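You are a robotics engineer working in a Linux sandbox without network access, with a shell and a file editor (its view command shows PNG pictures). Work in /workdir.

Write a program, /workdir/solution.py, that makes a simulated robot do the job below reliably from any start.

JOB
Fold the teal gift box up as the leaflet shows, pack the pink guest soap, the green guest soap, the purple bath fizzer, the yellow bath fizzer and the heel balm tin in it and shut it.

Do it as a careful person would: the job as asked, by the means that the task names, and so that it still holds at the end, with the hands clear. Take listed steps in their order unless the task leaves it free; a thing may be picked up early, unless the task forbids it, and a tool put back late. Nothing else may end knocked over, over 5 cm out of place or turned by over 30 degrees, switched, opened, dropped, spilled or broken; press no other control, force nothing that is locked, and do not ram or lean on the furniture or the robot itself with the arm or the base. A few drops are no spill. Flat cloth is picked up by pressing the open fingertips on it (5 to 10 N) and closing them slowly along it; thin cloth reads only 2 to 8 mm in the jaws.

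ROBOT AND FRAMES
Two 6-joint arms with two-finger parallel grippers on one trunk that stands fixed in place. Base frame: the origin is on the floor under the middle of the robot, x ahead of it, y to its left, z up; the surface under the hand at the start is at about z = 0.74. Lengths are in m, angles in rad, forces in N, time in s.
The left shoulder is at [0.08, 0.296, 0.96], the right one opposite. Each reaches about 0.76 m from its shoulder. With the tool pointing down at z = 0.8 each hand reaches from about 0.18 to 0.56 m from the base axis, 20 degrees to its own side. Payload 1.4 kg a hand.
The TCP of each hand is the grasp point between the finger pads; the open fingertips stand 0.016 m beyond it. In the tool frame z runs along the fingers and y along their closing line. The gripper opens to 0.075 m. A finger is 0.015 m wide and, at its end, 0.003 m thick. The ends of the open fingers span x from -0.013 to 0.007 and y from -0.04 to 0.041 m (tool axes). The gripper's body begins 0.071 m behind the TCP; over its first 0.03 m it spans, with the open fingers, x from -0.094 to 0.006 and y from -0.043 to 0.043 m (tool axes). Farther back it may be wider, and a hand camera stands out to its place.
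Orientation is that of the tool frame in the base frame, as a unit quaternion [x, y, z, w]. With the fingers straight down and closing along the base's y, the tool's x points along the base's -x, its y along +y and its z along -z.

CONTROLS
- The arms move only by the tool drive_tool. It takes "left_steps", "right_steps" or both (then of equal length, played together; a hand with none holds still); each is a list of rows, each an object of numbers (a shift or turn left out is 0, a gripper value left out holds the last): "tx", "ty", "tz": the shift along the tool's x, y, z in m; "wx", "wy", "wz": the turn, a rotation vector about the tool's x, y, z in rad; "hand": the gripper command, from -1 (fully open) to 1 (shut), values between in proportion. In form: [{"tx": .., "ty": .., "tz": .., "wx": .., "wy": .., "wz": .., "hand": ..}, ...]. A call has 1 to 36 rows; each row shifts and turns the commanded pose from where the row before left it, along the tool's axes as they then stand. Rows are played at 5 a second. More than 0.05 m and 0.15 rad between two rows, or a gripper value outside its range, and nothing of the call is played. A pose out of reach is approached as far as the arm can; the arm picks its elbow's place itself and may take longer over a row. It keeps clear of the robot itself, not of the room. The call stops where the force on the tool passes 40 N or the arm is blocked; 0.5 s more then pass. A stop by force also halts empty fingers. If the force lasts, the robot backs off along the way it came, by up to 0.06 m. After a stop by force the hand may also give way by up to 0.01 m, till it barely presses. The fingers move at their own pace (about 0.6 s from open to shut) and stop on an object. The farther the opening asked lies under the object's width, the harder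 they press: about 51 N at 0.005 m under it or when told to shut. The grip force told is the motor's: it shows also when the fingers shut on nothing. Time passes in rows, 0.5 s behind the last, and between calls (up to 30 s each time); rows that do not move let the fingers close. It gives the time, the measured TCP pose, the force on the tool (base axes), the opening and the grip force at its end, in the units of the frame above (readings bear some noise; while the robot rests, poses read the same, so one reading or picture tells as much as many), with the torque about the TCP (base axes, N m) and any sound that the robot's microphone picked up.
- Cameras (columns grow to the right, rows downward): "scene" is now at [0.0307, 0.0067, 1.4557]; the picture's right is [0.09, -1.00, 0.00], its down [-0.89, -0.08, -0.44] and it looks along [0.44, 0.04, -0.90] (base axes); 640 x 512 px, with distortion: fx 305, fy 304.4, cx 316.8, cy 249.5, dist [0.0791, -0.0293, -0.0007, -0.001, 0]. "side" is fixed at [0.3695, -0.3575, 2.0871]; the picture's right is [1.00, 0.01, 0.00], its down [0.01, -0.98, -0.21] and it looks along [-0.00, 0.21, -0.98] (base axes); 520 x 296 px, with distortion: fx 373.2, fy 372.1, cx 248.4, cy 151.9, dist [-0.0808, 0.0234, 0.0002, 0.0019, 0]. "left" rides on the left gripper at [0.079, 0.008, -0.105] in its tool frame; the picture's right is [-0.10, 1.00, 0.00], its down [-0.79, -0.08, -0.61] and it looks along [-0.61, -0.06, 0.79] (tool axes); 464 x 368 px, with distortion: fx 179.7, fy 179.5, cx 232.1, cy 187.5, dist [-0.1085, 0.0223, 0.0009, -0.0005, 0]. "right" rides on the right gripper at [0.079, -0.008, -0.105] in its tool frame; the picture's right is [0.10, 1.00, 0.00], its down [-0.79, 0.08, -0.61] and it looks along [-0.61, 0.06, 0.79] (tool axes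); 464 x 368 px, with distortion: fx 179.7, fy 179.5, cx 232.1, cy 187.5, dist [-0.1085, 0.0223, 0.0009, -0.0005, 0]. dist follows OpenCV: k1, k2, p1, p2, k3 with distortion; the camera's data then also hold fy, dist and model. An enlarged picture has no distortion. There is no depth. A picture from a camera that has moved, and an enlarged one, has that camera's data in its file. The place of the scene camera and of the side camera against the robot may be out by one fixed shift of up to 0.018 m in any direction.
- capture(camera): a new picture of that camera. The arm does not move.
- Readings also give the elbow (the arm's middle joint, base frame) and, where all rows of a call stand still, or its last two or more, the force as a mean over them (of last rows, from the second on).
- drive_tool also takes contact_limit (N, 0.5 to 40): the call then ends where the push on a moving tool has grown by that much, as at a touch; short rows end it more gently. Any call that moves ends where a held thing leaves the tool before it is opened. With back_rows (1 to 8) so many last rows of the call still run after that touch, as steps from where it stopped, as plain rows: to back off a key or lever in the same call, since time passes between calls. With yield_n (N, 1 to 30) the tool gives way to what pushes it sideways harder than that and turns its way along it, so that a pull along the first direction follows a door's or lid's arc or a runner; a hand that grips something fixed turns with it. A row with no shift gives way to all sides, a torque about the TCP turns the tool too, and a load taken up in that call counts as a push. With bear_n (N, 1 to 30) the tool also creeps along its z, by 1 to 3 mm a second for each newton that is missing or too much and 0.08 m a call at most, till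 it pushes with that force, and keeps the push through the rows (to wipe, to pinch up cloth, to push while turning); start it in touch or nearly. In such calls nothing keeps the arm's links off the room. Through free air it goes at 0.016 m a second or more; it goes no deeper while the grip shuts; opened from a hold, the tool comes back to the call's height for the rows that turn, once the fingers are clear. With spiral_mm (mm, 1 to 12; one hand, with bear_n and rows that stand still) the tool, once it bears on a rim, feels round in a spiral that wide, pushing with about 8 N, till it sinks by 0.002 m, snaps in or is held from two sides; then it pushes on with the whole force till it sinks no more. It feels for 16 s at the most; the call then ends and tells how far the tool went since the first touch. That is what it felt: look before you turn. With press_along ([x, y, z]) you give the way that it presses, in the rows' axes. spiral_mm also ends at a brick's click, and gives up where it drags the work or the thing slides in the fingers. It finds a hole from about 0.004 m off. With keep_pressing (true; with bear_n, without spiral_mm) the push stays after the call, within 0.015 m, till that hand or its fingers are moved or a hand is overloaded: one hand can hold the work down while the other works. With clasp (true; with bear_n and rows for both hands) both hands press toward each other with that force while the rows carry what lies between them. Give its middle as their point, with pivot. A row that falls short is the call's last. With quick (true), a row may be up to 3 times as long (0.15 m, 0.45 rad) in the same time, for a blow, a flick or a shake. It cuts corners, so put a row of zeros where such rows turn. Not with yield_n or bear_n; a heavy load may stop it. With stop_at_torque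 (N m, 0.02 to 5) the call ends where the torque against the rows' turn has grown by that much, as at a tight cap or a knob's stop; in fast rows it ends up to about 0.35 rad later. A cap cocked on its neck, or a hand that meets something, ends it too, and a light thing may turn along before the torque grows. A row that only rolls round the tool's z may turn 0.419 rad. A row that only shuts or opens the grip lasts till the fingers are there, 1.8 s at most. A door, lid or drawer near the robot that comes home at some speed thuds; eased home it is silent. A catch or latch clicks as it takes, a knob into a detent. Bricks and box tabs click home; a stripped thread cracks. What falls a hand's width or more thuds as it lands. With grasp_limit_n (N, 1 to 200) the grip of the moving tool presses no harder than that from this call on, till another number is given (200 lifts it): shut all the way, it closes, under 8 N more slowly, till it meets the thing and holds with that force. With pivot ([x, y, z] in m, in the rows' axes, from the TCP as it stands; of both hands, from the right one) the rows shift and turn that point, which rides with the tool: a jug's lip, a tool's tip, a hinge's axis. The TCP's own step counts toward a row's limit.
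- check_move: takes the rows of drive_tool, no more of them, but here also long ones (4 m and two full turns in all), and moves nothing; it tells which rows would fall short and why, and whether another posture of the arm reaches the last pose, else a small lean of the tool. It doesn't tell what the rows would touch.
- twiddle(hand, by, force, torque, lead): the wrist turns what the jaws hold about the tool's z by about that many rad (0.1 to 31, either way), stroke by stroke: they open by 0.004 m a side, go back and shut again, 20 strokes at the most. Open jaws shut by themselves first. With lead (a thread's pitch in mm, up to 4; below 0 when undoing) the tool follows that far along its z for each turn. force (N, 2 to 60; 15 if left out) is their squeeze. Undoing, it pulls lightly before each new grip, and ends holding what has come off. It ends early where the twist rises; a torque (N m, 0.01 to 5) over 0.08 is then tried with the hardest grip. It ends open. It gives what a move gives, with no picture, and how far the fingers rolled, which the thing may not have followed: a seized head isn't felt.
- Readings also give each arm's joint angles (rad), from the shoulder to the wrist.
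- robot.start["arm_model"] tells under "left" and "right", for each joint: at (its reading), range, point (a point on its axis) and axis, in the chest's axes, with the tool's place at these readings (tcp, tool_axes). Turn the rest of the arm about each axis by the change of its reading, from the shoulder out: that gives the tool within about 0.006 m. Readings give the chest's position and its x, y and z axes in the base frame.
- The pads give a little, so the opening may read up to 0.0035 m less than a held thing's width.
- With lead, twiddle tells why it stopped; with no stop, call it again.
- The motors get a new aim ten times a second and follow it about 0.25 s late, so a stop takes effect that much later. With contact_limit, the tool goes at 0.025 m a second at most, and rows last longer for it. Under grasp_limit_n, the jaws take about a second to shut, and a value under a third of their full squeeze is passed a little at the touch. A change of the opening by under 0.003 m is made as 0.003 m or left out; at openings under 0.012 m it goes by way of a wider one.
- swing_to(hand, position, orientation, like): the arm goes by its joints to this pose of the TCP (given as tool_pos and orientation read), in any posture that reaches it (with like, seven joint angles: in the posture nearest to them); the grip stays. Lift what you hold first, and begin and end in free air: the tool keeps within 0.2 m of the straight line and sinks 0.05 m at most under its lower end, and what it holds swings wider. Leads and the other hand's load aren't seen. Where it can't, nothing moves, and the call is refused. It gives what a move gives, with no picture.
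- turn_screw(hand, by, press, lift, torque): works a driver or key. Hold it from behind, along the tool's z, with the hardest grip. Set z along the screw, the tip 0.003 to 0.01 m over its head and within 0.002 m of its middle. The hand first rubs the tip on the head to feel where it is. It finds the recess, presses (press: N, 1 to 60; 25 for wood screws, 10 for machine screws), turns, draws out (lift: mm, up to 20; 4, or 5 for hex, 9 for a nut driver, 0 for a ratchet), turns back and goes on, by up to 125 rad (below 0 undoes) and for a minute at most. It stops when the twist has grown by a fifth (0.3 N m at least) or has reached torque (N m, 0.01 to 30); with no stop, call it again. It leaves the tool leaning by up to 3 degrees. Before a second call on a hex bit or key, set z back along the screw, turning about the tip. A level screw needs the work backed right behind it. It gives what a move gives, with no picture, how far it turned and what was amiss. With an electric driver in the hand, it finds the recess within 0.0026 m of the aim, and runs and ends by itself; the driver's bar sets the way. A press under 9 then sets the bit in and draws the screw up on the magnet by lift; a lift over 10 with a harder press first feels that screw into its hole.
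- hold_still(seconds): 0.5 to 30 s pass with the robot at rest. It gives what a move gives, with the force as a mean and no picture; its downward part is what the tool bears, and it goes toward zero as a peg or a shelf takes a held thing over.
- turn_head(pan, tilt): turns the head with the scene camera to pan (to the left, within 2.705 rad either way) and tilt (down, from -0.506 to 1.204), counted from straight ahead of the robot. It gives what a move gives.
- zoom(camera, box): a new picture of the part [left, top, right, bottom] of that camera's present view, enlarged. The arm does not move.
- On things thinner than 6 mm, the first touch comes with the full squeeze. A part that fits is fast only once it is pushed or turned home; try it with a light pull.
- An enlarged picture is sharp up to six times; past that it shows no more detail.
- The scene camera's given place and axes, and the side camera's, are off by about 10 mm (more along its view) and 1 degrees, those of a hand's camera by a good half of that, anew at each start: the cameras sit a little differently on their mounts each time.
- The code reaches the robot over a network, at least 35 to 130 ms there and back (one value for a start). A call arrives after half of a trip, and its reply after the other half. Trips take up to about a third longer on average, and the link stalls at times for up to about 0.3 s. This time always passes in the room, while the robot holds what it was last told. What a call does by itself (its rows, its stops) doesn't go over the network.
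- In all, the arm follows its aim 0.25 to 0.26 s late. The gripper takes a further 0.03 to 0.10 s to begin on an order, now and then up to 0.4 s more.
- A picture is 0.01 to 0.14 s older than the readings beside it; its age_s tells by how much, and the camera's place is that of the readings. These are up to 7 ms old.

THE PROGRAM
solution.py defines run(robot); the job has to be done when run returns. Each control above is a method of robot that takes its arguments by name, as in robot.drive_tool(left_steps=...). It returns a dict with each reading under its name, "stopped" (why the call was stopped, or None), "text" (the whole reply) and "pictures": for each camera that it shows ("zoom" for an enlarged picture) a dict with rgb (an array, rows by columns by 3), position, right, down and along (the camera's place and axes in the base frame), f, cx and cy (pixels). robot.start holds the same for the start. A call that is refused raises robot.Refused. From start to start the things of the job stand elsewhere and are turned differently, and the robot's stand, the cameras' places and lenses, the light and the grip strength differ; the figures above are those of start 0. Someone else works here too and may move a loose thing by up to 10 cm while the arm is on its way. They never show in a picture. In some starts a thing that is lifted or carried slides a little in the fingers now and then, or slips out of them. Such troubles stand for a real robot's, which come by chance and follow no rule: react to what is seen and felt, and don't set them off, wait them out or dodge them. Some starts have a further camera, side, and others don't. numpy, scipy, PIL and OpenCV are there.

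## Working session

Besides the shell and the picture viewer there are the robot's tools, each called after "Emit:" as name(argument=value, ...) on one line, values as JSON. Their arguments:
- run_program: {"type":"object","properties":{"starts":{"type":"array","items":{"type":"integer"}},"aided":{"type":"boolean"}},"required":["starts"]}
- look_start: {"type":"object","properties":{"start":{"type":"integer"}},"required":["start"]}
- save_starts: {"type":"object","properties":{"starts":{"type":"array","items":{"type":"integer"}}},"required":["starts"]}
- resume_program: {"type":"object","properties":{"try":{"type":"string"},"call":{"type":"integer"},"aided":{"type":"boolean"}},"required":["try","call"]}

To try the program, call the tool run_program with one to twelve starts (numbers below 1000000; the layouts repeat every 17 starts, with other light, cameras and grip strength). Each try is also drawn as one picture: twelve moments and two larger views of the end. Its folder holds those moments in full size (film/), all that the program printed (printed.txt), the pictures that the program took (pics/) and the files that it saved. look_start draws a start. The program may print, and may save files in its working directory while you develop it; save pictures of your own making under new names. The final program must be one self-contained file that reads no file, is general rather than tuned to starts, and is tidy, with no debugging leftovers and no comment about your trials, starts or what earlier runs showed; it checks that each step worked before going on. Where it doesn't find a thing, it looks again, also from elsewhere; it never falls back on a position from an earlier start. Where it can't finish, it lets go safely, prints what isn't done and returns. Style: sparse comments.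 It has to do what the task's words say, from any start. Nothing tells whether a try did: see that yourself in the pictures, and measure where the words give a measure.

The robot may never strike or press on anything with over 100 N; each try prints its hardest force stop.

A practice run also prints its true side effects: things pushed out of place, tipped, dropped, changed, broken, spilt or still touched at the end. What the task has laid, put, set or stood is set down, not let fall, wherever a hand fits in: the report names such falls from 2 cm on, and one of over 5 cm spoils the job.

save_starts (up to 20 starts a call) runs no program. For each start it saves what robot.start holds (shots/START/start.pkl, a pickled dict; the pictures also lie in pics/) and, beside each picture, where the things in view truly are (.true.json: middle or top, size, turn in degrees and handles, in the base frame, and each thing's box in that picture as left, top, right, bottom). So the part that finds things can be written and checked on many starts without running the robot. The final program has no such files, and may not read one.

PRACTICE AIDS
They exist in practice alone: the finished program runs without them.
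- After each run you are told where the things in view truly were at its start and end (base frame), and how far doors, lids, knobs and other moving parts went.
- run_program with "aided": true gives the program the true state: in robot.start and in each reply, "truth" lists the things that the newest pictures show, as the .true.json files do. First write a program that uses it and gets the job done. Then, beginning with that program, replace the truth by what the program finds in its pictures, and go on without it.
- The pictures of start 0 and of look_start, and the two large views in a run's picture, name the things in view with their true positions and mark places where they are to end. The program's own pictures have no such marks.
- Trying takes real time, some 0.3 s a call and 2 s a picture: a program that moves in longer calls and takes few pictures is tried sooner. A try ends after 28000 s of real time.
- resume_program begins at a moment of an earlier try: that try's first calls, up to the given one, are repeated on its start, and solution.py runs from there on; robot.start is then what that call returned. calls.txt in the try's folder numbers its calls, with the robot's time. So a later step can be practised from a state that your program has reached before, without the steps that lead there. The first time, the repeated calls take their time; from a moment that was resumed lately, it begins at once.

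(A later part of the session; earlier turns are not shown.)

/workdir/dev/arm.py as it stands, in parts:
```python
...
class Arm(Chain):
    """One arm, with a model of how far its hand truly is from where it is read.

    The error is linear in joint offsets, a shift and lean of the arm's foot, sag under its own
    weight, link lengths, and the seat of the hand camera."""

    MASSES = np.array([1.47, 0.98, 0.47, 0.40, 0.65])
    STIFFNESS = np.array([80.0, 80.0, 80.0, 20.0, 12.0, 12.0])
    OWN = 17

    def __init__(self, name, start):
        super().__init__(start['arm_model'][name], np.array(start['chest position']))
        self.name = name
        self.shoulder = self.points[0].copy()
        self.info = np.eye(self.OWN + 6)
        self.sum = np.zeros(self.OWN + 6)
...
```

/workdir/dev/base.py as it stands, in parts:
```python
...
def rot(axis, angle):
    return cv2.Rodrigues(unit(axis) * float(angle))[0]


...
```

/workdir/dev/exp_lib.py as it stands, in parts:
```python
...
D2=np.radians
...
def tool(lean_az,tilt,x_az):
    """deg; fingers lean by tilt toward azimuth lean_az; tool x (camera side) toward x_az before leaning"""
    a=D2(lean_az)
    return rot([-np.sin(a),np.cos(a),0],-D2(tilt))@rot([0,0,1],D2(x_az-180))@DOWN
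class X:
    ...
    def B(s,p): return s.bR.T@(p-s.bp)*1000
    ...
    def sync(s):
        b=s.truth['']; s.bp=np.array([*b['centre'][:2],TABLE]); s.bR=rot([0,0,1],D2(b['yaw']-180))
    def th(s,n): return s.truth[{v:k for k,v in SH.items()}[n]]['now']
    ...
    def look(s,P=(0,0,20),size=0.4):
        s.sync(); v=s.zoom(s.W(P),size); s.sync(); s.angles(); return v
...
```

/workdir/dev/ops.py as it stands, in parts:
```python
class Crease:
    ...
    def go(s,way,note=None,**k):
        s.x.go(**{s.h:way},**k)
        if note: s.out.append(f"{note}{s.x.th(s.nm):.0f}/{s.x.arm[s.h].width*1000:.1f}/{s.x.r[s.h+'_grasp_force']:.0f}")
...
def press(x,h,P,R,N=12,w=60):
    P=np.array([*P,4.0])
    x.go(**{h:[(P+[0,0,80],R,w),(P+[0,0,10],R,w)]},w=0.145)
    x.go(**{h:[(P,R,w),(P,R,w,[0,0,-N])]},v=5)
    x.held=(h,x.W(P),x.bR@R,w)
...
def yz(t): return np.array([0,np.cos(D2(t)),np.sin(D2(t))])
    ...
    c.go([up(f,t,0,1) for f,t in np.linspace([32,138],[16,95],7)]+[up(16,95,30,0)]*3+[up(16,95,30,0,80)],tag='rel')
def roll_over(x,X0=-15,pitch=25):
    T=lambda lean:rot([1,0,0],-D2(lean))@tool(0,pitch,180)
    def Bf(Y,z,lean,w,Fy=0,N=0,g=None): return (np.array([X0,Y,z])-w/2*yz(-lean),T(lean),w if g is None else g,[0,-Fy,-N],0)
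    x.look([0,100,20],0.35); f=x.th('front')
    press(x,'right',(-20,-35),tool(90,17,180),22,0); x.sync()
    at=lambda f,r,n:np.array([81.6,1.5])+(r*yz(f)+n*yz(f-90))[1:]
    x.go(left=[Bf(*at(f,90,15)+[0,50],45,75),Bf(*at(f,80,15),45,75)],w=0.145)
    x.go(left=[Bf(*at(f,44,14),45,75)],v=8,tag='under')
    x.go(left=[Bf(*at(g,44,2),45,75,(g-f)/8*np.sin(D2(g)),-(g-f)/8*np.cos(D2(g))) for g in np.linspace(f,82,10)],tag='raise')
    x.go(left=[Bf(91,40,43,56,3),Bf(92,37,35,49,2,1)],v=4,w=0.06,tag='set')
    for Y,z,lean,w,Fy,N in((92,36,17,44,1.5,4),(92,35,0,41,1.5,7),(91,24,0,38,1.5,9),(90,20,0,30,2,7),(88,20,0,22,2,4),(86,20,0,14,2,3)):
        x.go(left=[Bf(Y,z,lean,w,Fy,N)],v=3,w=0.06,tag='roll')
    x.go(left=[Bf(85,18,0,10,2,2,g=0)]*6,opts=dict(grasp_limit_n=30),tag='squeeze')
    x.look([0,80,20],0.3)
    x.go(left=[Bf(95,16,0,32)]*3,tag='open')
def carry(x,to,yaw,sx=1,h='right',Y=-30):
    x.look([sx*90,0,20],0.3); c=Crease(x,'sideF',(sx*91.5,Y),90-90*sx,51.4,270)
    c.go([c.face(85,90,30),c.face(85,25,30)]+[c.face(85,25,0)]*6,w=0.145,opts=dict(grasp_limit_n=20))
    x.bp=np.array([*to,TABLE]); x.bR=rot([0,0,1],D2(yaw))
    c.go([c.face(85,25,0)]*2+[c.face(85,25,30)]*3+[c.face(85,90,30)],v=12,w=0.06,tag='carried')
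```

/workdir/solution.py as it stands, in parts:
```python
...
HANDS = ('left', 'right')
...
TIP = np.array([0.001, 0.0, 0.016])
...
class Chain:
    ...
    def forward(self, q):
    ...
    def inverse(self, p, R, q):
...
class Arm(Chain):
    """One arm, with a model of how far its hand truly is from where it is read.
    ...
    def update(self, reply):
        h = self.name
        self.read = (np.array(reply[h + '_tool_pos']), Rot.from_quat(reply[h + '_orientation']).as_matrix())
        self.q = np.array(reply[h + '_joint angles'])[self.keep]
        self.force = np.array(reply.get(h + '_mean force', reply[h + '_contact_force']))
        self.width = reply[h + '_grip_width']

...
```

```bash
cd /workdir; cat dev/view.py dev/tmpfit.py; cat dry.py lg.py mont.py ex.sh mk.sh; cat runs/039_start0/printed.txt | tail -30; ls runs/039_start0 runs/039_start0/pics
```

```text
class View:
    """A picture and the camera that took it."""

    def __init__(self, picture):
        self.rgb = np.asarray(picture['rgb']).astype(np.float32)
        self.f, self.cx, self.cy = picture['f'], picture['cx'], picture['cy']
        self.fy = picture.get('fy', self.f)
        self.dist = np.array(picture.get('dist', np.zeros(5)), float)
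        u, _, vt = np.linalg.svd(np.c_[picture['right'], picture['down'], picture['along']])
        self.given = np.array(picture['position'], float), u @ vt
        self.shift(np.zeros(6))

    def shift(self, d):
        self.moved = np.array(d)
        self.p, self.R = self.given[0] + d[:3], turn(d[3:]) @ self.given[1]

    def project(self, P):
        d = (np.atleast_2d(P) - self.p) @ self.R
        z = np.maximum(d[:, 2], 1e-3)
        x, y = d[:, 0] / z, d[:, 1] / z
        r2 = x * x + y * y
        k1, k2, p1, p2, _ = self.dist
        k = 1 + k1 * r2 + k2 * r2 * r2
        u = self.cx + self.f * (x * k + 2 * p1 * x * y + p2 * (r2 + 2 * x * x))
        v = self.cy + self.fy * (y * k + p1 * (r2 + 2 * y * y) + 2 * p2 * x * y)
        h, w = self.rgb.shape[:2]
        return np.c_[u, v], (d[:, 2] > 0.02) & (r2 < 4) & (u > 2) & (v > 2) & (u < w - 3) & (v < h - 3)

    def on_plane(self, pixels, z):
        K = np.array([[self.f, 0, self.cx], [0, self.fy, self.cy], [0, 0, 1]])
        n = cv2.undistortPoints(np.array(pixels, float).reshape(-1, 1, 2), K, self.dist).reshape(-1, 2)
        rays = np.c_[n, np.ones(len(n))] @ self.R.T
        return self.p + rays * ((z - self.p[2]) / rays[:, 2])[:, None]


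def sample(image, uv):
    return map_coordinates(image, [uv[..., 1], uv[..., 0]], order=1, cval=0)


def fingertips(view):
    """Pixels of the two open fingertips in an enlarged hand picture, or None."""
    light = cv2.GaussianBlur(view.rgb.max(2), (0, 0), 1.0)
    h, w = light.shape
    dark = np.percentile(light, 8)
    rough = light < dark + 0.35 * (np.median(light[:h // 4]) - dark)
    rough = cv2.morphologyEx(rough.astype(np.uint8), cv2.MORPH_OPEN, np.ones((5, 5), np.uint8))
    tips = []
    for left in (0, w // 2):
        n, labels, stats, _ = cv2.connectedComponentsWithStats(rough[:, left:left + w // 2])
        if n < 2:
            return None
        rows, cols = np.nonzero(labels == 1 + stats[1:, cv2.CC_STAT_AREA].argmax())
        top = rows.min()
        if not 12 < top < h - 20:
            return None
        u = cols[rows < top + 3].mean() + left
        v = np.arange(top - 10, top + 8, 0.25)
        line = sample(light, np.c_[np.full(len(v), u), v])
        tips.append([u, v[np.argmax(line < (line[:12].mean() + line[-12:].mean()) / 2)]])
    return np.array(tips)
from scipy.optimize import least_squares
HALF=np.array([(0,190.1),(31,190.1),(33,193.1),(66,193.1),(68,190.1),(86,190.1),(89,139.4),(93.8,138.9),(130.8,138.9),(141,119),(141,80),(142.9,80),(142.9,-80),(141,-80),(141,-119),(130.8,-138.8),(93.8,-138.8),(88,-139.8),(104,-147.5),(117,-163),(130.2,-188),(130.2,-265),(88,-281),(88,-288),(82.4,-288),(70.7,-331),(0,-331)])/1000
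def outline(step=0.004):
    P,N=[],[]
    for a,b in zip(HALF[:-1],HALF[1:]):
        L=np.linalg.norm(b-a)
        if L<0.01: continue
        for t in np.linspace(0.003/L,1-0.003/L,int((L-0.004)/step)+1):
            for s in(1,-1):
                p=a+(b-a)*t; d=(b-a)/L
                P.append([s*p[0],p[1],0]); N.append([-s*d[1],d[0],0])
    return np.array(P),np.array(N)
def flatfit(v,P,N,ranges=(25,18,12,8,5,3,3)):
    im=v.rgb; T=im[...,2]-im[...,0]; Tn=T/(im[...,2]+im[...,0]+10); x=v.moved.copy(); x0=x.copy()
    for rg in ranges:
        v.shift(x); uv,ok=v.project(P); tg=np.cross(N,[0,0,1])
        t=v.project(P+1e-4*tg)[0]-uv; n=np.c_[t[:,1],-t[:,0]]; n/=np.linalg.norm(n,axis=1)[:,None]+1e-12
        n*=np.sign(((v.project(P+1e-3*N)[0]-uv)*n).sum(1))[:,None]
        s=np.arange(-rg-3,rg+3.01,0.5); U=uv[:,None]+s[None,:,None]*n[:,None]
        pr=sample(T,U); pn=sample(Tn,U)
        g=(pr[:,4:-8]-pr[:,8:-4]); good=(pn[:,:-12]>0.12)&(pn[:,12:]<-0.08)
        gg=g*good; k=np.clip(gg.argmax(1),1,g.shape[1]-2); i=np.arange(len(k)); ok&=gg[i,k]>15
        a,b,d=g[i,k-1],g[i,k],g[i,k+1]
        obs=uv+(s[k+6]+0.5*np.clip(0.5*(a-d)/np.minimum(a-2*b+d,-1e-6),-1,1))[:,None]*n
        def f(x):
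            v.shift(x); return np.r_[((v.project(P[ok])[0]-obs[ok])*n[ok]).sum(1),(x-x0)[:3]/0.01*rg/6,(x-x0)[3:]/0.1*rg/6]
        r=least_squares(f,x,loss='cauchy',f_scale=max(0.4,rg/6),x_scale=0.01); x=r.x
    v.shift(x)
    return x,np.linalg.inv(r.jac.T@r.jac)*0.7**2,ok.sum(),np.median(abs(r.fun))
import runpy,pickle,numpy as np,sys,os
os.chdir('/tmp')
G=runpy.run_path('/workdir/solution.py'); G=G['run'].__globals__
X=G['X']
def call(s,name,**kw):
    s.n+=1
    for a in s.arm.values():
        a.read=a.aim; a.width=0.003; a.q=a.inverse(*a.aim,a.q)[0]
    r=dict(text='',stopped=None,t=0); s.log.append(dict(r=r)); return r
X.call=call
for m in('zoom','hand','look','mark','show','angles','head'): setattr(X,m,lambda *a,**k:None)
X.th=lambda s,n:G.get('DRY',{}).get(n,50)
X.sync=lambda s:None
class R: Refused=KeyError; start=pickle.load(open('/workdir/shots/0/start.pkl','rb'))
G['run'](R)
import pickle,sys,numpy as np,glob
np.set_printoptions(suppress=True,precision=2,linewidth=200)
L=pickle.load(open(glob.glob(f'runs/{sys.argv[1]}*/log.pkl')[0],'rb'))
for e in L:
    r=e['r']
    if int(sys.argv[2])<=e['n']<=int(sys.argv[3]) and 'right_grip_width' in r:
        h=sys.argv[4] if len(sys.argv)>4 else 'right'
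        p,R=e['pose'][h]; w=r[h+'_grip_width']
        print(e['n'],w,r[h+'_grasp_force'],'z',[round(float((p+R@[0,s*w/2,0.016])[2]*1000-740),1) for s in(-1,1)],'pitch',round(float(np.degrees(R[2,0])),1),r[h+'_contact_force'],r[h+'_torque'],np.array(r[h+'_joint angles']))
import sys,numpy as np
from PIL import Image, ImageDraw
# mont.py out cols scale files...
out,cols,sc=sys.argv[1],int(sys.argv[2]),float(sys.argv[3])
ims=[Image.open(f).convert('RGB') for f in sys.argv[4:]]
ims=[i.resize((int(i.width*sc),int(i.height*sc)),Image.LANCZOS) for i in ims]
w=max(i.width for i in ims);h=max(i.height for i in ims)
rows=(len(ims)+cols-1)//cols
M=Image.new('RGB',(w*cols,h*rows))
for k,i in enumerate(ims):
    ImageDraw.Draw(i).text((3,3),sys.argv[4+k].split('/')[-1][:-4],fill=(255,0,0))
    M.paste(i,((k%cols)*w,(k//cols)*h))
M.save(out)
#!/bin/bash
/workdir/mk.sh base.py arm.py view.py tmpfit.py exp_lib.py ops.py e.py
#!/bin/bash
cd /workdir/dev; cat "$@" > ../solution.py
       [405 -200 -2 t0] 
#189 under l -16,97,50 e=-1,1,1 F=-1,1,-0 w=75.0/0 [405 -196 -2 t0]  
#190 raise l -18,63,70 e=-3,-1,-1 F=-0,4,-2 w=75.0/0 [405 -196 -2 t0] front=81 earFF=87 earFN=87 
#191 set l -17,67,59 e=-2,-5,8 F=-2,2,2 w=48.8/3 [405 -196 -2 t0] front=87 inner=80 earFF=89 earFN=91 
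#192 roll l -18,63,58 e=-3,-8,16 F=-2,4,8 w=43.7/3 [405 -196 -2 t0] front=92 inner=84 earFF=96 earFN=98 
#193 roll l -18,62,61 e=-3,-9,26 F=-1,2,13 w=42.8/0 [405 -197 -2 t0] inner=85 sideN=78 top=5 
#194 roll l -17,63,58 e=-2,-9,34 F=-3,5,17 w=39.6/9 [405 -197 -2 t0] inner=89 
#195 roll l -17,67,58 e=-2,-8,38 F=-4,5,16 w=32.2/10 [405 -197 -2 t0] inner=93 sideN=80 
#196 roll l -17,70,58 e=-2,-7,38 F=-4,5,15 w=24.8/17 [405 -197 -2 t0] inner=96 top=3 
#197 roll l -17,72,59 e=-2,-7,39 F=-2,3,15 w=19.3/26 [405 -197 -2 t0] inner=101 earFN=96 sideN=82 
#198 squeeze l -17,77,59 e=-2,-3,41 F=-4,5,14 w=9.4/30 [405 -197 -2 t0] inner=119 earFF=90 earFN=91 sideN=84 
       [405 -197 -2 t0] 
#200 open l -9,71,46 e=6,-8,30 F=-1,1,5 w=32.2/0 [405 -197 -2 t0] front=90 inner=115 top=6 
MARK roll call 201 t 520.9
runs/039_start0:
calls.txt
film
film.png
log.pkl
mark_roll.pkl
pics
printed.txt
solution.py

runs/039_start0/pics:
237_zoom.json
237_zoom.png
252_zoom.json
252_zoom.png
```

View /workdir/start0/pics/000_scene.png

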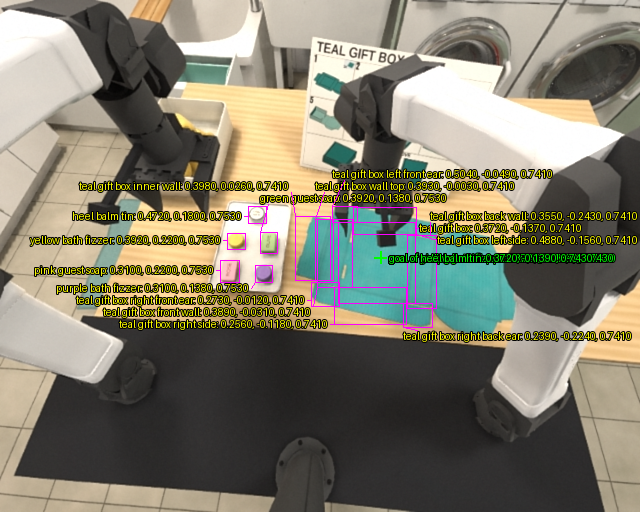

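```bash
cd /workdir; python mont.py /tmp/a.png 2 1 runs/039_start0/pics/237_zoom.png runs/039_start0/pics/252_zoom.png; ls runs/039_start0/film
```

```text
00_490s.png
01_490s.png
02_490s.png
03_516s.png
04_516s.png
05_516s.png
06_516s.png
07_516s.png
08_516s.png
09_521s.png
10_521s.png
11_521s.png
```

View /tmp/a.png

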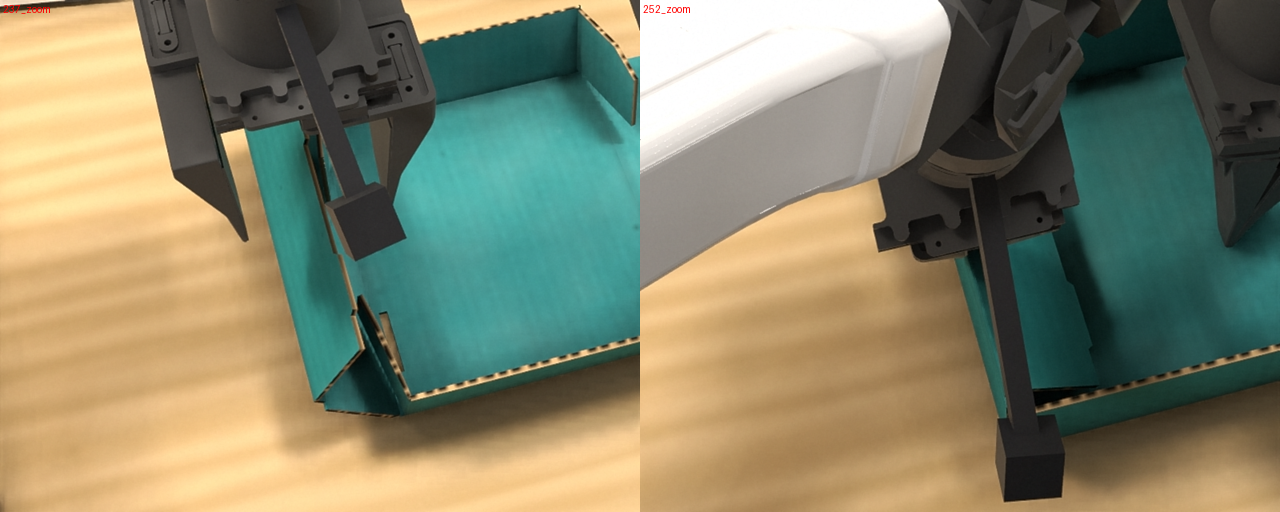

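```bash
cd /workdir; python - <<'E'
import re
s=open('dev/ops.py').read()
i=s.index('def roll_over'); j=s.index('def carry')
s=s[:i]+'''def roll_over(x,X0=-15,pitch=25,F0=78):
    T=lambda lean:rot([1,0,0],-D2(lean))@tool(0,pitch,180)
    def Bf(Y,z,lean,w,Fy=0,N=0,g=None): return (np.array([X0,Y,z])-w/2*yz(-lean),T(lean),w if g is None else g,[0,-Fy,-N],0)
    def Af(Y,z,lean,w,Fy=0,N=0,g=None): return (np.array([X0,Y,z])+w/2*yz(-lean),T(lean),w if g is None else g,[0,-Fy,-N],-w/2)
    x.look([0,100,20],0.35); f=x.th('front')
    press(x,'right',(-20,-35),tool(90,17,180),22,0); x.sync()
    at=lambda f,r,n:np.array([81.6,1.5])+(r*yz(f)+n*yz(f-90))[1:]
    x.go(left=[Bf(*at(f,90,15)+[0,50],45,75),Bf(*at(f,80,15),45,75)],w=0.145)
    x.go(left=[Bf(*at(f,44,14),45,75)],v=8,tag='under')
    x.go(left=[Bf(*at(g,44,2),45,75,(g-f)/8*np.sin(D2(g)),-(g-f)/8*np.cos(D2(g))) for g in np.linspace(f,F0,10)],tag='raise')
    x.go(left=[Bf(*at(F0,42,2),50,54,3),Bf(*at(F0,40,2),42,48,2,1)],v=4,w=0.06,tag='set')
    for Y,z,lean,w,Fy,N in((55.5,60,25,44,1,4),(55,50,8,43,0,7),(56,40,0,43,-1,10),(56,30,0,40,-1.5,10),(59,23,0,32,-2,8),(66,18,0,20,-1,5)):
        x.go(left=[Af(Y,z,lean,w,Fy,N)],v=3,w=0.06,tag='roll')
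    x.go(left=[Af(73,16,0,10,0,2,g=0)]*6,opts=dict(grasp_limit_n=30),tag='squeeze')
    x.look([0,80,20],0.3)
    x.go(left=[Bf(95,16,0,32)]*3,tag='open')
'''+s[j:]
open('dev/ops.py','w').write(s)
E
./ex.sh; python dry.py | grep '!!'
```

```text
(no output)
```

Emit:
resume_program(try="035_start0", call=184, aided=true)

```text
start 0: the program ran to its end; ended at 520 s after 17 calls; force stops 0; side effects: gift box is still touched; gift box inner is still touched; picture: runs/040_start0/film.png
truly, at the start (base frame, m): teal gift box middle [0.372, -0.137, 0.741], turned 171.0 degrees; pink guest soap middle [0.31, 0.22, 0.753], turned -87.0 degrees; teal gift box inside top [0.372, -0.139, 0.743], turned 171.0 degrees; green guest soap middle [0.392, 0.138, 0.753], turned -87.0 degrees; purple bath fizzer middle [0.31, 0.138, 0.753], turned -90.0 degrees; yellow bath fizzer middle [0.392, 0.22, 0.753], turned -90.0 degrees; heel balm tin middle [0.472, 0.18, 0.753], turned -90.0 degrees; teal gift box front wall middle [0.389, -0.031, 0.741], turned to -0.0 degrees (shut 90.0, open 0.0); teal gift box right side middle [0.256, -0.118, 0.741], turned to 0.0 degrees (shut 90.0, open 0.0); teal gift box right front ear middle [0.273, -0.012, 0.741], turned to -0.0 degrees (shut 90.0, open 0.0); teal gift box wall top middle [0.393, -0.003, 0.741], turned to -0.0 degrees (shut 90.0, open 0.0); teal gift box inner wall middle [0.398, 0.026, 0.741], turned to -0.0 degrees (shut 90.0, open 0.0); teal gift box back wall middle [0.355, -0.243, 0.741], turned to -0.0 degrees (shut 90.0, open 0.0); teal gift box right back ear middle [0.239, -0.224, 0.741], turned to 0.0 degrees (shut 90.0, open 0.0); teal gift box left side middle [0.488, -0.156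, 0.741], turned to 0.0 degrees (shut 90.0, open 0.0); teal gift box left front ear middle [0.504, -0.049, 0.741], turned to -0.0 degrees (shut 90.0, open 0.0)
truly, at the end (base frame, m): teal gift box middle [0.405, -0.197, 0.741], turned 178.0 degrees; pink guest soap middle [0.31, 0.22, 0.753], turned -87.0 degrees; teal gift box inside top [0.405, -0.198, 0.743], turned 178.0 degrees; green guest soap middle [0.392, 0.138, 0.753], turned -87.0 degrees; purple bath fizzer middle [0.31, 0.138, 0.753], turned -90.0 degrees; yellow bath fizzer middle [0.392, 0.22, 0.753], turned -90.0 degrees; heel balm tin middle [0.472, 0.18, 0.753], turned -90.0 degrees; teal gift box wall top middle [0.408, -0.117, 0.796], turned to 6.1 degrees (shut 90.0, open 0.0); teal gift box inner wall middle [0.407, -0.142, 0.794], turned to 95.0 degrees (shut 90.0, open 0.0); teal gift box front wall middle [0.408, -0.116, 0.767], turned to 91.7 degrees (shut 90.0, open 0.0); teal gift box right front ear middle [0.341, -0.122, 0.771], turned to 101.0 degrees (shut 90.0, open 0.0); teal gift box right back ear middle [0.334, -0.277, 0.771], turned to 79.3 degrees (shut 90.0, open 0.0); teal gift box back wall middle [0.401, -0.304, 0.741], turned to 0.0 degrees (shut 90.0, open 0.0); teal gift box right side middle [0.31, -0.193, 0.767], turned to 82.0 degrees (shut 90.0, open 0.0); teal gift box left back ear middle [0.469, -0.284, 0.771], turned to 76.2 degrees (shut 90.0, open 0.0); teal gift box left front ear middle [0.474, -0.126, 0.771], turned to 100.2 degrees (shut 90.0, open 0.0)
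truly, parts that move: teal gift box front wall turns from 90 (shut) to 0 (open) degrees: -0 at the start, -0 to 92.6 on the way, 91.7 at the end; teal gift box right side turns from 90 (shut) to 0 (open) degrees: 0 at the start, 0 to 82 on the way, 82 at the end; teal gift box right front ear turns from 90 (shut) to 0 (open) degrees: -0 at the start, -0 to 104.4 on the way, 101 at the end; teal gift box wall top turns from 90 (shut) to 0 (open) degrees: -0 at the start, -0 to 6.1 on the way, 6.1 at the end; teal gift box inner wall turns from 90 (shut) to 0 (open) degrees: -0 at the start, -0 to 95.6 on the way, 95 at the end; teal gift box back wall turns from 90 (shut) to 0 (open) degrees: -0 at the start, -0 to -0 on the way, 0 at the end; teal gift box right back ear turns from 90 (shut) to 0 (open) degrees: 0 at the start, 0 to 79.4 on the way, 79.3 at the end; teal gift box left side turns from 90 (shut) to 0 (open) degrees: 0 at the start, 0 to 77.1 on the way, 77.1 at the end
       [405 -200 -2 t0] 
#189 under l -16,97,50 e=-1,1,1 F=-1,1,2 w=75.0/0 [405 -197 -2 t0]  
#190 raise l -17,66,69 e=-2,0,-2 F=-3,6,-1 w=75.0/0 [405 -197 -2 t0] front=77 earFF=86 earFN=86 
#191 set l -16,74,58 e=-1,-0,2 F=-1,3,1 w=47.4/1 [405 -197 -2 t0] front=82 inner=82 
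#192 roll l -16,68,58 e=-1,-7,8 F=-2,3,5 w=44.4/0 [405 -197 -2 t0] front=88 earFF=94 earFN=97 
#193 roll l -15,67,60 e=-0,-9,13 F=-2,2,9 w=44.4/0 [405 -197 -2 t0] front=93 earFF=101 earFN=104 top=3 
#194 roll l -15,68,60 e=-0,-10,20 F=-4,4,15 w=44.2/0 [405 -197 -2 t0] inner=84 sideN=78 
#195 roll l -15,66,59 e=-0,-10,29 F=-3,0,18 w=41.2/0 [405 -197 -2 t0] top=6 
#196 roll l -15,67,58 e=-0,-8,35 F=-4,3,19 w=35.0/13 [405 -197 -2 t0] inner=89 sideN=80 top=4 
#197 roll l -15,71,58 e=-0,-5,40 F=-8,8,17 w=26.0/29 [405 -197 -2 t0] inner=92 
#198 squeeze l -15,74,59 e=0,-4,43 F=-5,5,15 w=20.7/27 [405 -197 -2 t0] inner=96 sideN=82 
       [405 -197 -2 t0] 
#200 open l -14,77,59 e=1,-2,43 F=-4,4,11 w=32.0/0 [405 -197 -2 t0] earFN=101 top=6 
MARK roll call 201 t 519.9
```

```bash
cd /workdir; cat dev/reach.py; cat > /tmp/c.py <<'E'
import runpy,pickle,numpy as np
G=runpy.run_path('/workdir/solution.py'); globals().update(G)
st=pickle.load(open('/workdir/shots/0/start.pkl','rb'))
for h in HANDS:
  a=Arm(h,st)
  for lean,pitch in((0,25),(25,25),(45,25),(0,10),(-20,25),(0,0),(0,40)):
    R=rot([1,0,0],-D2(lean))@tool(0,pitch,180); P=np.array([0.39,-0.14,0.80])
    q,m=a.inverse(P-R@TIP,R,a.q)
    p,Q,Pp,A=a.forward(q); J=np.cross(A,P-Pp).T; C=J@np.diag(1/a.STIFFNESS)@J.T*1000
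    print(h,lean,pitch,round(m,4),q,'C',C[0],C[1],C[2])
E
python /tmp/c.py
```

```text
import pickle
exec(open('/workdir/dev/base.py').read()+open('/workdir/dev/arm.py').read())
D2=np.radians
np.set_printoptions(suppress=True,linewidth=200,precision=3)
def tool(lean_az,tilt,x_az):
    a=D2(lean_az)
    return rot([-np.sin(a),np.cos(a),0],-D2(tilt))@rot([0,0,1],D2(x_az-180))@DOWN
st=pickle.load(open('/workdir/shots/0/start.pkl','rb'))
arm={h:Arm(h,st) for h in HANDS}
def ok(h,P,R):
    a=arm[h]; q0=a.q.copy(); q0[0]=np.arctan2(*(np.array(P)-a.shoulder)[[1,0]])*(1 if h=='right' else -1); q0[5]=0; q0[1]=0.8; q0[2]=1.2;q0[3]=1
    q,m=a.inverse(P-R@TIP,R,q0)
    return '.' if m>1e-3 else 'T' if gap_to_trunk(a.hull(q))<0.003 else '#'
if __name__=='__main__':
    a=arm['right']; print(a.lo,a.hi); print(a.points); print(a.axes)
    xs=np.arange(0.2,0.72,0.02)
    for z in (0.003,0.06,0.11):
      for xaz in (270,180):
        print('z',z,'xaz',xaz,' x=.20 .. .70 (y=-0.2), marks at .3 .4 .5 .6')
        for t in (-70,-60,-50,-40,-25,0,25,40,50,60):
            s=''.join(ok('right',np.array([x,-0.2,TABLE+z]),tool(0,t,xaz)) for x in xs)
            s2=''.join(ok('right',np.array([x,-0.1,TABLE+z]),tool(90,t,xaz)) for x in xs)
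            s3=''.join(ok('right',np.array([x,-0.45,TABLE+z]),tool(90,t,xaz)) for x in xs)
            f=lambda s:' '.join(s[i:i+5] for i in range(0,25,5))
            print(f'{t:4d} radial',f(s),' lateral y=-.1',f(s2),' y=-.45',f(s3))
        if z>0.01: break
left 0 25 0.0001 [0.98 1.13 0.75 1.01 1.93 0.94] C [5.65 1.06 1.77] [ 1.06  5.63 -1.85] [ 1.77 -1.85  4.7 ]
left 25 25 0.0001 [0.89 0.77 1.55 0.22 1.66 0.96] C [6.09 0.99 2.3 ] [ 0.99  5.14 -3.33] [ 2.3  -3.33  5.84]
left 45 25 0.0001 [ 0.81  0.72  1.89 -0.33  1.44  1.06] C [6.23 1.21 2.34] [ 1.21  3.91 -3.42] [ 2.34 -3.42  6.79]
left 0 10 0.019 [0.91 1.23 0.54 1.22 1.71 0.9 ] C [5.88 1.01 1.29] [ 1.01  5.23 -1.92] [ 1.29 -1.92  4.55]
left -20 25 0.0415 [1.04 1.51 0.03 1.54 2.12 0.96] C [5.09 1.24 1.7 ] [ 1.24  4.77 -1.16] [ 1.7  -1.16  4.67]
left 0 0 0.0406 [0.86 1.25 0.53 1.3  1.57 0.87] C [5.81 0.99 1.06] [ 0.99  4.89 -2.03] [ 1.06 -2.03  4.6 ]
left 0 40 0.0 [1.06 0.96 1.16 0.64 2.17 0.94] C [5.   1.18 2.26] [ 1.18  5.8  -2.08] [ 2.26 -2.08  5.25]
right 0 25 0.0 [0.5  0.34 2.14 0.28 1.77 0.46] C [5.19 0.58 2.54] [0.58 5.04 1.11] [2.54 1.11 2.53]
right 25 25 0.0 [0.68 0.57 1.84 0.63 2.17 0.55] C [4.14 0.74 1.79] [ 0.74  4.97 -0.07] [ 1.79 -0.07  2.51]
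right 45 25 0.0 [0.78 0.84 1.53 1.   2.42 0.7 ] C [3.41 0.42 1.4 ] [ 0.42  3.88 -0.61] [ 1.4  -0.61  3.08]
right 0 10 0.0001 [0.44 0.51 1.84 0.63 1.64 0.43] C [5.43 0.41 1.55] [0.41 4.82 0.82] [1.55 0.82 2.09]
right -20 25 0.0 [0.32 0.28 2.31 0.02 1.41 0.44] C [ 5.59 -0.14  2.74] [-0.14  4.17  1.61] [2.74 1.61 2.98]
right 0 0 0.0 [0.4  0.66 1.61 0.87 1.57 0.4 ] C [5.23 0.25 0.82] [0.25 4.69 0.64] [0.82 0.64 2.04]
right 0 40 0.0 [ 0.57  0.24  2.41 -0.12  1.93  0.46] C [4.39 0.65 3.11] [0.65 5.26 1.37] [3.11 1.37 3.21]
```

```bash
cd /workdir
python - <<'E'
s=open('dev/ops.py').read()
i=s.index("    x.go(left=[Bf(*at(F0,42,2)"); j=s.index("    x.go(left=[Af(73,16")
s=s[:i]+'''    x.go(left=[Bf(*at(F0,42,2),52,58,2),Bf(*at(F0,40,2),46,50,1,1)],v=4,w=0.06,tag='set')
    a=x.arm['left']; N=1
    def A():
        p,R=a.pose; return x.B(p+R@(TIP+[0,-a.width/2,0]))
    for k in range(14):
        _,Y,z=A(); print('A',round(Y),round(z),N)
        if z<24: break
        N=min(N+2,14); Yt=np.interp(z,[20,30,50,60,75],[62,58,60,61,65])
        x.go(left=[Af(Yt,z-4,np.interp(z,[45,75],[0,35]),46,(80-N*(81.6-Y))/max(z,50),N)]*2,v=4,w=0.06,tag='roll')
'''+s[j:]
s=s.replace('F0=78','F0=72')
open('dev/ops.py','w').write(s)
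E
./ex.sh; python dry.py | grep '!!'
```

```text
(no output)
```

Emit:
resume_program(try="035_start0", call=184, aided=true)

```text
start 0: the program ran to its end; ended at 526 s after 25 calls; force stops 0; side effects: gift box is still touched; gift box front is still touched; gift box roll is still touched; gift box inner is still touched; picture: runs/041_start0/film.png
truly, at the start (base frame, m): teal gift box middle [0.372, -0.137, 0.741], turned 171.0 degrees; pink guest soap middle [0.31, 0.22, 0.753], turned -87.0 degrees; teal gift box inside top [0.372, -0.139, 0.743], turned 171.0 degrees; green guest soap middle [0.392, 0.138, 0.753], turned -87.0 degrees; purple bath fizzer middle [0.31, 0.138, 0.753], turned -90.0 degrees; yellow bath fizzer middle [0.392, 0.22, 0.753], turned -90.0 degrees; heel balm tin middle [0.472, 0.18, 0.753], turned -90.0 degrees; teal gift box front wall middle [0.389, -0.031, 0.741], turned to -0.0 degrees (shut 90.0, open 0.0); teal gift box right side middle [0.256, -0.118, 0.741], turned to 0.0 degrees (shut 90.0, open 0.0); teal gift box right front ear middle [0.273, -0.012, 0.741], turned to -0.0 degrees (shut 90.0, open 0.0); teal gift box wall top middle [0.393, -0.003, 0.741], turned to -0.0 degrees (shut 90.0, open 0.0); teal gift box inner wall middle [0.398, 0.026, 0.741], turned to -0.0 degrees (shut 90.0, open 0.0); teal gift box back wall middle [0.355, -0.243, 0.741], turned to -0.0 degrees (shut 90.0, open 0.0); teal gift box right back ear middle [0.239, -0.224, 0.741], turned to 0.0 degrees (shut 90.0, open 0.0); teal gift box left side middle [0.488, -0.156, 0.741], turned to 0.0 degrees (shut 90.0, open 0.0); teal gift box left front ear middle [0.504, -0.049, 0.741], turned to -0.0 degrees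 (shut 90.0, open 0.0)
truly, at the end (base frame, m): teal gift box middle [0.405, -0.197, 0.741], turned 178.0 degrees; pink guest soap middle [0.31, 0.22, 0.753], turned -87.0 degrees; teal gift box inside top [0.405, -0.198, 0.743], turned 178.0 degrees; green guest soap middle [0.392, 0.138, 0.753], turned -87.0 degrees; purple bath fizzer middle [0.31, 0.138, 0.753], turned -90.0 degrees; yellow bath fizzer middle [0.392, 0.22, 0.753], turned -90.0 degrees; heel balm tin middle [0.472, 0.18, 0.753], turned -90.0 degrees; teal gift box inner wall middle [0.407, -0.14, 0.792], turned to 107.5 degrees (shut 90.0, open 0.0); teal gift box wall top middle [0.408, -0.116, 0.796], turned to -1.4 degrees (shut 90.0, open 0.0); teal gift box front wall middle [0.408, -0.116, 0.767], turned to 91.1 degrees (shut 90.0, open 0.0); teal gift box right back ear middle [0.337, -0.277, 0.768], turned to 79.3 degrees (shut 90.0, open 0.0); teal gift box right front ear middle [0.342, -0.126, 0.768], turned to 110.5 degrees (shut 90.0, open 0.0); teal gift box back wall middle [0.401, -0.304, 0.741], turned to 0.0 degrees (shut 90.0, open 0.0); teal gift box left back ear middle [0.467, -0.284, 0.769], turned to 76.2 degrees (shut 90.0, open 0.0); teal gift box right side middle [0.312, -0.193, 0.767], turned to 87.1 degrees (shut 90.0, open 0.0); teal gift box left front ear middle [0.473, -0.13, 0.769], turned to 108.1 degrees (shut 90.0, open 0.0)
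truly, parts that move: teal gift box front wall turns from 90 (shut) to 0 (open) degrees: -0 at the start, -0 to 92.7 on the way, 91.1 at the end; teal gift box right side turns from 90 (shut) to 0 (open) degrees: 0 at the start, 0 to 87.1 on the way, 87.1 at the end; teal gift box right front ear turns from 90 (shut) to 0 (open) degrees: -0 at the start, -0 to 114.6 on the way, 110.5 at the end; teal gift box wall top turns from 90 (shut) to 0 (open) degrees: -0 at the start, -1.4 to 4.2 on the way, -1.4 at the end; teal gift box inner wall turns from 90 (shut) to 0 (open) degrees: -0 at the start, -0 to 107.5 on the way, 107.5 at the end; teal gift box back wall turns from 90 (shut) to 0 (open) degrees: -0 at the start, -0 to -0 on the way, 0 at the end; teal gift box right back ear turns from 90 (shut) to 0 (open) degrees: 0 at the start, 0 to 79.4 on the way, 79.3 at the end; teal gift box left side turns from 90 (shut) to 0 (open) degrees: 0 at the start, 0 to 77.1 on the way, 77.1 at the end
       [405 -200 -2 t0] 
#189 under l -16,97,50 e=-1,0,1 F=-3,3,2 w=75.0/0 [405 -197 -2 t0]  
#190 raise l -17,71,67 e=-2,0,-2 F=-1,4,-1 w=75.0/1 [405 -197 -2 t0] front=70 earFF=84 earFN=83 
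#191 set l -16,79,58 e=-1,0,1 F=1,2,0 w=50.1/0 [405 -197 -2 t0] front=74 inner=86 
A 61 76 1
#192 roll l -15,79,58 e=-0,-4,-1 F=0,1,2 w=47.4/0 [405 -197 -2 t0] inner=90 earFN=86 
A 60 72 3
#193 roll l -15,81,58 e=0,-2,2 F=-1,0,4 w=47.4/1 [405 -197 -2 t0]  
A 61 71 5
#194 roll l -15,81,57 e=-0,-3,2 F=2,-2,6 w=47.4/1 [405 -197 -2 t0] earFF=85 
A 61 69 7
#195 roll l -14,82,56 e=1,-2,1 F=-2,-0,8 w=47.6/2 [405 -197 -2 t0] front=76 earFF=88 earFN=89 
A 61 68 9
#196 roll l -15,78,53 e=0,-6,-1 F=-1,-1,9 w=47.6/3 [405 -197 -2 t0] front=81 earFF=94 earFN=96 
A 57 64 11
#197 roll l -15,75,51 e=0,-9,-0 F=-3,0,12 w=46.0/6 [405 -197 -2 t0] front=84 inner=92 earFF=100 earFN=102 
A 54 61 13
#198 roll l -15,72,50 e=0,-11,0 F=-3,-1,12 w=46.0/6 [405 -197 -2 t0] front=88 earFF=104 earFN=106 sideN=79 
A 51 58 14
#199 roll l -14,71,49 e=1,-12,1 F=-3,-3,13 w=46.0/6 [405 -197 -2 t0] front=90 earFF=108 earFN=110 
A 49 56 14
#200 roll l -14,69,47 e=1,-14,0 F=-6,-2,14 w=46.0/6 [405 -197 -2 t0] front=92 inner=93 earFF=111 earFN=114 sideN=82 
A 47 54 14
#201 roll l -15,69,47 e=0,-14,2 F=-5,-1,14 w=45.5/4 [405 -197 -2 t0] top=3 
A 47 53 14
#202 roll l -15,69,48 e=0,-14,2 F=-3,-4,14 w=45.5/3 [405 -197 -2 t0]  
A 47 53 14
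#203 roll l -15,69,47 e=0,-14,2 F=-3,-3,13 w=45.5/3 [405 -197 -2 t0] sideN=83 
A 47 52 14
#204 roll l -15,69,47 e=0,-14,2 F=-2,-3,14 w=45.5/3 [405 -197 -2 t0]  
A 47 52 14
#205 roll l -15,70,47 e=0,-13,2 F=-3,-4,13 w=45.5/4 [405 -197 -2 t0] inner=95 
#206 squeeze l -16,64,51 e=-1,-14,35 F=-4,5,12 w=40.3/27 [405 -197 -2 t0] inner=104 earFF=110 earFN=112 sideN=86 top=-1 
       [405 -197 -2 t0] 
#208 open l -14,67,52 e=1,-12,36 F=-4,5,11 w=37.7/26 [405 -197 -2 t0] inner=106 
MARK roll call 209 t 525.7
```

```bash
cd /workdir; cat > /tmp/c.py <<'E'
import runpy,pickle,numpy as np,glob
G=runpy.run_path('/workdir/solution.py'); globals().update(G)
st=pickle.load(open('/workdir/shots/0/start.pkl','rb'))
DQ=[];TA=[]
for run in('036','038','039','040','041'):
 L=pickle.load(open(glob.glob(f'runs/{run}*/log.pkl')[0],'rb'))
 a=Arm('left',st)
 for e in L:
    r=e['r']
    if e['name']!='drive_tool' or r['stopped']: continue
    a.update(r); qc,m=a.inverse(*e['aim']['left'],a.q); qm=a.inverse(*a.read,a.q)[0]
    p,Q,P,A=a.forward(a.q); J=np.vstack([np.cross(A,p-P).T,A.T])
    Wr=np.r_[r['left_contact_force'],r['left_torque']]; tau=-J.T@Wr
    DQ.append(qc-qm);TA.append(tau)
    if run=='041': print(e['n'],round(m,4),(qc-qm).round(3),tau,Wr)
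DQ=np.array(DQ);TA=np.array(TA)
for j in range(6):
    c=np.polyfit(DQ[:,j],TA[:,j],1); print(j,c,np.std(TA[:,j]-np.polyval(c,DQ[:,j])))
E
python /tmp/c.py
```

```text
186 0.0 [-0.    0.01 -0.01  0.   -0.    0.  ] [-0.07 -0.04 -0.    0.04  0.06  0.02] [ 0.1  -0.2  -0.2  -0.03  0.01 -0.03]
187 0.0 [-0.    0.01 -0.01  0.   -0.    0.  ] [-0.01  0.04 -0.11 -0.14 -0.03  0.04] [-0.5   0.2   0.3   0.01  0.   -0.03]
188 0.0 [-0.    0.    0.01 -0.01  0.01  0.  ] [ 0.38 -0.    0.55  0.23 -0.2   0.06] [ 2.1  -0.9  -0.5   0.07  0.03 -0.1 ]
189 0.0 [-0.    0.01 -0.   -0.01  0.    0.  ] [-0.12  0.59 -0.57 -0.24  0.32  0.03] [-2.5   2.8   2.4  -0.04  0.01 -0.06]
190 0.0 [ 0.01 -0.01 -0.01 -0.04 -0.03  0.02] [ 0.84 -0.96 -1.44 -0.72 -0.25  0.14] [-0.9   3.6  -0.9   0.06 -0.01  0.04]
191 0.0 [ 0.01  0.01  0.   -0.    0.01 -0.  ] [ 0.88  0.05 -0.06 -0.02 -0.19  0.05] [ 1.    1.6   0.2  -0.03  0.02 -0.06]
192 0.0 [ 0.    0.01  0.01  0.05  0.03 -0.02] [ 0.35  1.17  0.76  0.36  0.03 -0.06] [ 0.4   0.6   2.2  -0.1  -0.01 -0.01]
193 0.0 [ 0.    0.04  0.01  0.06  0.04 -0.02] [-0.21  2.07  1.25  0.51  0.33 -0.16] [-0.6   0.2   4.1  -0.16  0.05 -0.03]
194 0.0 [-0.    0.05  0.02  0.08  0.05 -0.02] [-0.21  3.75  3.18  1.44  0.38 -0.31] [ 1.5  -2.4   6.5  -0.14  0.09 -0.04]
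195 0.0001 [-0.    0.06  0.03  0.11  0.07 -0.03] [-0.88  4.06  2.39  0.92  0.71 -0.29] [-2.   -0.1   8.1  -0.25  0.05 -0.02]
196 0.0 [-0.01  0.07  0.04  0.14  0.07 -0.04] [-0.77  4.52  2.9   1.18  0.67 -0.31] [-1.3  -0.6   8.6  -0.3   0.02 -0.03]
197 0.0 [-0.02  0.08  0.06  0.17  0.1  -0.04] [-1.2   6.23  3.62  1.26  0.82 -0.28] [-2.8   0.1  12.2  -0.31 -0.05 -0.06]
198 0.0 [-0.02  0.1   0.07  0.18  0.11 -0.05] [-1.73  6.54  4.03  1.4   1.   -0.35] [-2.9  -1.3  12.4  -0.39  0.02 -0.08]
199 0.0 [-0.03  0.1   0.06  0.2   0.12 -0.05] [-2.43  6.87  4.43  1.55  1.2  -0.43] [-3.3  -2.9  12.7  -0.41  0.07 -0.07]
200 0.0 [-0.03  0.1   0.07  0.2   0.13 -0.05] [-3.28  7.46  4.21  1.15  1.36 -0.41] [-6.1  -2.   14.4  -0.41 -0.04 -0.02]
201 0.0 [-0.03  0.11  0.07  0.2   0.13 -0.05] [-2.48  7.46  4.15  1.07  1.18 -0.42] [-5.1  -0.8  14.2  -0.61  0.01 -0.03]
202 0.0 [-0.03  0.11  0.07  0.2   0.13 -0.06] [-2.8   7.78  5.02  1.68  1.24 -0.47] [-3.6  -3.6  14.   -0.54  0.05 -0.07]
203 0.0 [-0.03  0.11  0.06  0.2   0.13 -0.06] [-2.49  6.97  4.42  1.45  1.15 -0.42] [-3.4  -2.9  12.6  -0.54  0.06 -0.08]
204 0.0 [-0.03  0.1   0.08  0.18  0.13 -0.06] [-2.17  7.72  5.01  1.68  1.06 -0.43] [-2.5  -3.1  13.8  -0.56  0.06 -0.08]
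205 0.0 [-0.03  0.11  0.07  0.19  0.13 -0.06] [-2.84  7.47  4.82  1.59  1.21 -0.43] [-3.6  -3.7  13.4  -0.52  0.02 -0.08]
206 0.0001 [ 0.    0.07  0.05 -0.05  0.05 -0.01] [ 0.57  4.75  0.9  -1.38  0.16  0.19] [-4.9   8.7  11.1  -0.69  0.16 -0.15]
208 0.0 [ 0.    0.06  0.03 -0.04  0.04 -0.01] [ 0.18  4.97  1.75 -0.58  0.14 -0.1 ] [-3.5   4.9  10.6  -0.51  0.12  0.07]
0 [76.15 -0.06] 0.3403890215190113
1 [78.67 -0.41] 0.6359426356153937
2 [67.73 -0.18] 0.8010842759100298
3 [ 9.05 -0.19] 0.43177014157165705
4 [ 9.06 -0.03] 0.13468056606445497
5 [8.85 0.05] 0.08143114501928492
```

```bash
cd /workdir; cat > /tmp/c.py <<'E'
import runpy,pickle,numpy as np,glob
G=runpy.run_path('/workdir/solution.py'); globals().update(G)
st=pickle.load(open('/workdir/shots/0/start.pkl','rb'))
for h in HANDS:
 DQ=[];TA=[]
 for f in sorted(glob.glob('runs/0[2-4]*_start0/log.pkl')):
  L=pickle.load(open(f,'rb'))
  a=Arm(h,st); bad=False
  for e in L:
    r=e['r']
    if r.get('stopped') or 'out of reach' in r.get('text',''): bad=True
    if e['name'] not in('drive_tool','hold_still') or bad: continue
    a.update(r); qc,m=a.inverse(*e['aim'][h],a.q); qm=a.inverse(*a.read,a.q)[0]
    p,Q,P,A=a.forward(a.q); J=np.vstack([np.cross(A,p-P).T,A.T])
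    Wr=np.r_[r[h+'_contact_force'],r[h+'_torque']]; tau=-J.T@Wr
    DQ.append(qc-qm);TA.append(tau)
 DQ=np.array(DQ);TA=np.array(TA); print(h,len(DQ))
 for j in range(6):
    c=np.polyfit(DQ[:,j],TA[:,j],1); o=np.argsort(DQ[:,j]); n=len(o)
    print(j,c,round(np.std(TA[:,j]-np.polyval(c,DQ[:,j])),2),[(round(float(DQ[o[s],j].mean()),3),round(float(TA[o[s],j].mean()),2)) for s in(slice(0,8),slice(8,40),slice(n-40,n-8),slice(n-8,n))])
E
python /tmp/c.py
```

```text
left 755
0 [74.12 -0.  ] 0.21 [(-0.031, -2.53), (-0.006, -0.44), (0.015, 1.11), (0.037, 2.7)]
1 [76.69 -0.19] 0.4 [(-0.014, -1.12), (-0.005, -0.22), (0.088, 6.56), (0.112, 8.1)]
2 [57.69  0.41] 0.51 [(-0.036, -2.41), (-0.011, -0.78), (0.047, 2.88), (0.068, 4.49)]
3 [10.54 -0.02] 0.28 [(-0.135, -1.81), (-0.069, -1.04), (0.062, 0.57), (0.194, 1.45)]
4 [10.2   0.02] 0.11 [(-0.095, -0.92), (-0.033, -0.32), (0.112, 1.19), (0.138, 1.41)]
5 [10.37  0.01] 0.05 [(-0.053, -0.42), (-0.026, -0.3), (0.016, 0.21), (0.045, 0.48)]
right 755
0 [48.65  0.09] 0.32 [(-0.021, -0.9), (-0.013, -0.58), (0.011, 0.57), (0.018, 1.52)]
1 [82.37 -0.32] 0.64 [(-0.012, -0.21), (-0.007, -0.21), (0.11, 8.58), (0.124, 9.5)]
2 [73.83  0.62] 0.85 [(-0.033, -0.11), (-0.023, -0.34), (0.055, 5.07), (0.066, 5.77)]
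3 [10.91 -0.02] 0.51 [(-0.15, -1.79), (-0.068, -0.77), (0.089, 1.13), (0.229, 2.48)]
4 [10.39  0.01] 0.12 [(-0.171, -1.78), (-0.092, -0.94), (0.083, 0.89), (0.161, 1.63)]
5 [ 9.95 -0.  ] 0.1 [(-0.053, -0.49), (-0.032, -0.31), (0.038, 0.42), (0.072, 0.65)]
```

```bash
cd /workdir; sed -i 's/STIFFNESS = np.array(\[80.0, 80.0, 80.0, 20.0, 12.0, 12.0\])/STIFFNESS = np.array([80.0, 80.0, 80.0, 10.0, 10.0, 10.0])/' dev/arm.py; grep -n STIFFNESS dev/arm.py
./ex.sh; python dry.py | grep '!!'
```

```text
26:    STIFFNESS = np.array([80.0, 80.0, 80.0, 10.0, 10.0, 10.0])
84:            to, S = self.forward(q + np.cross(A, at + Q @ point - P) @ push / self.STIFFNESS)[:2]
```

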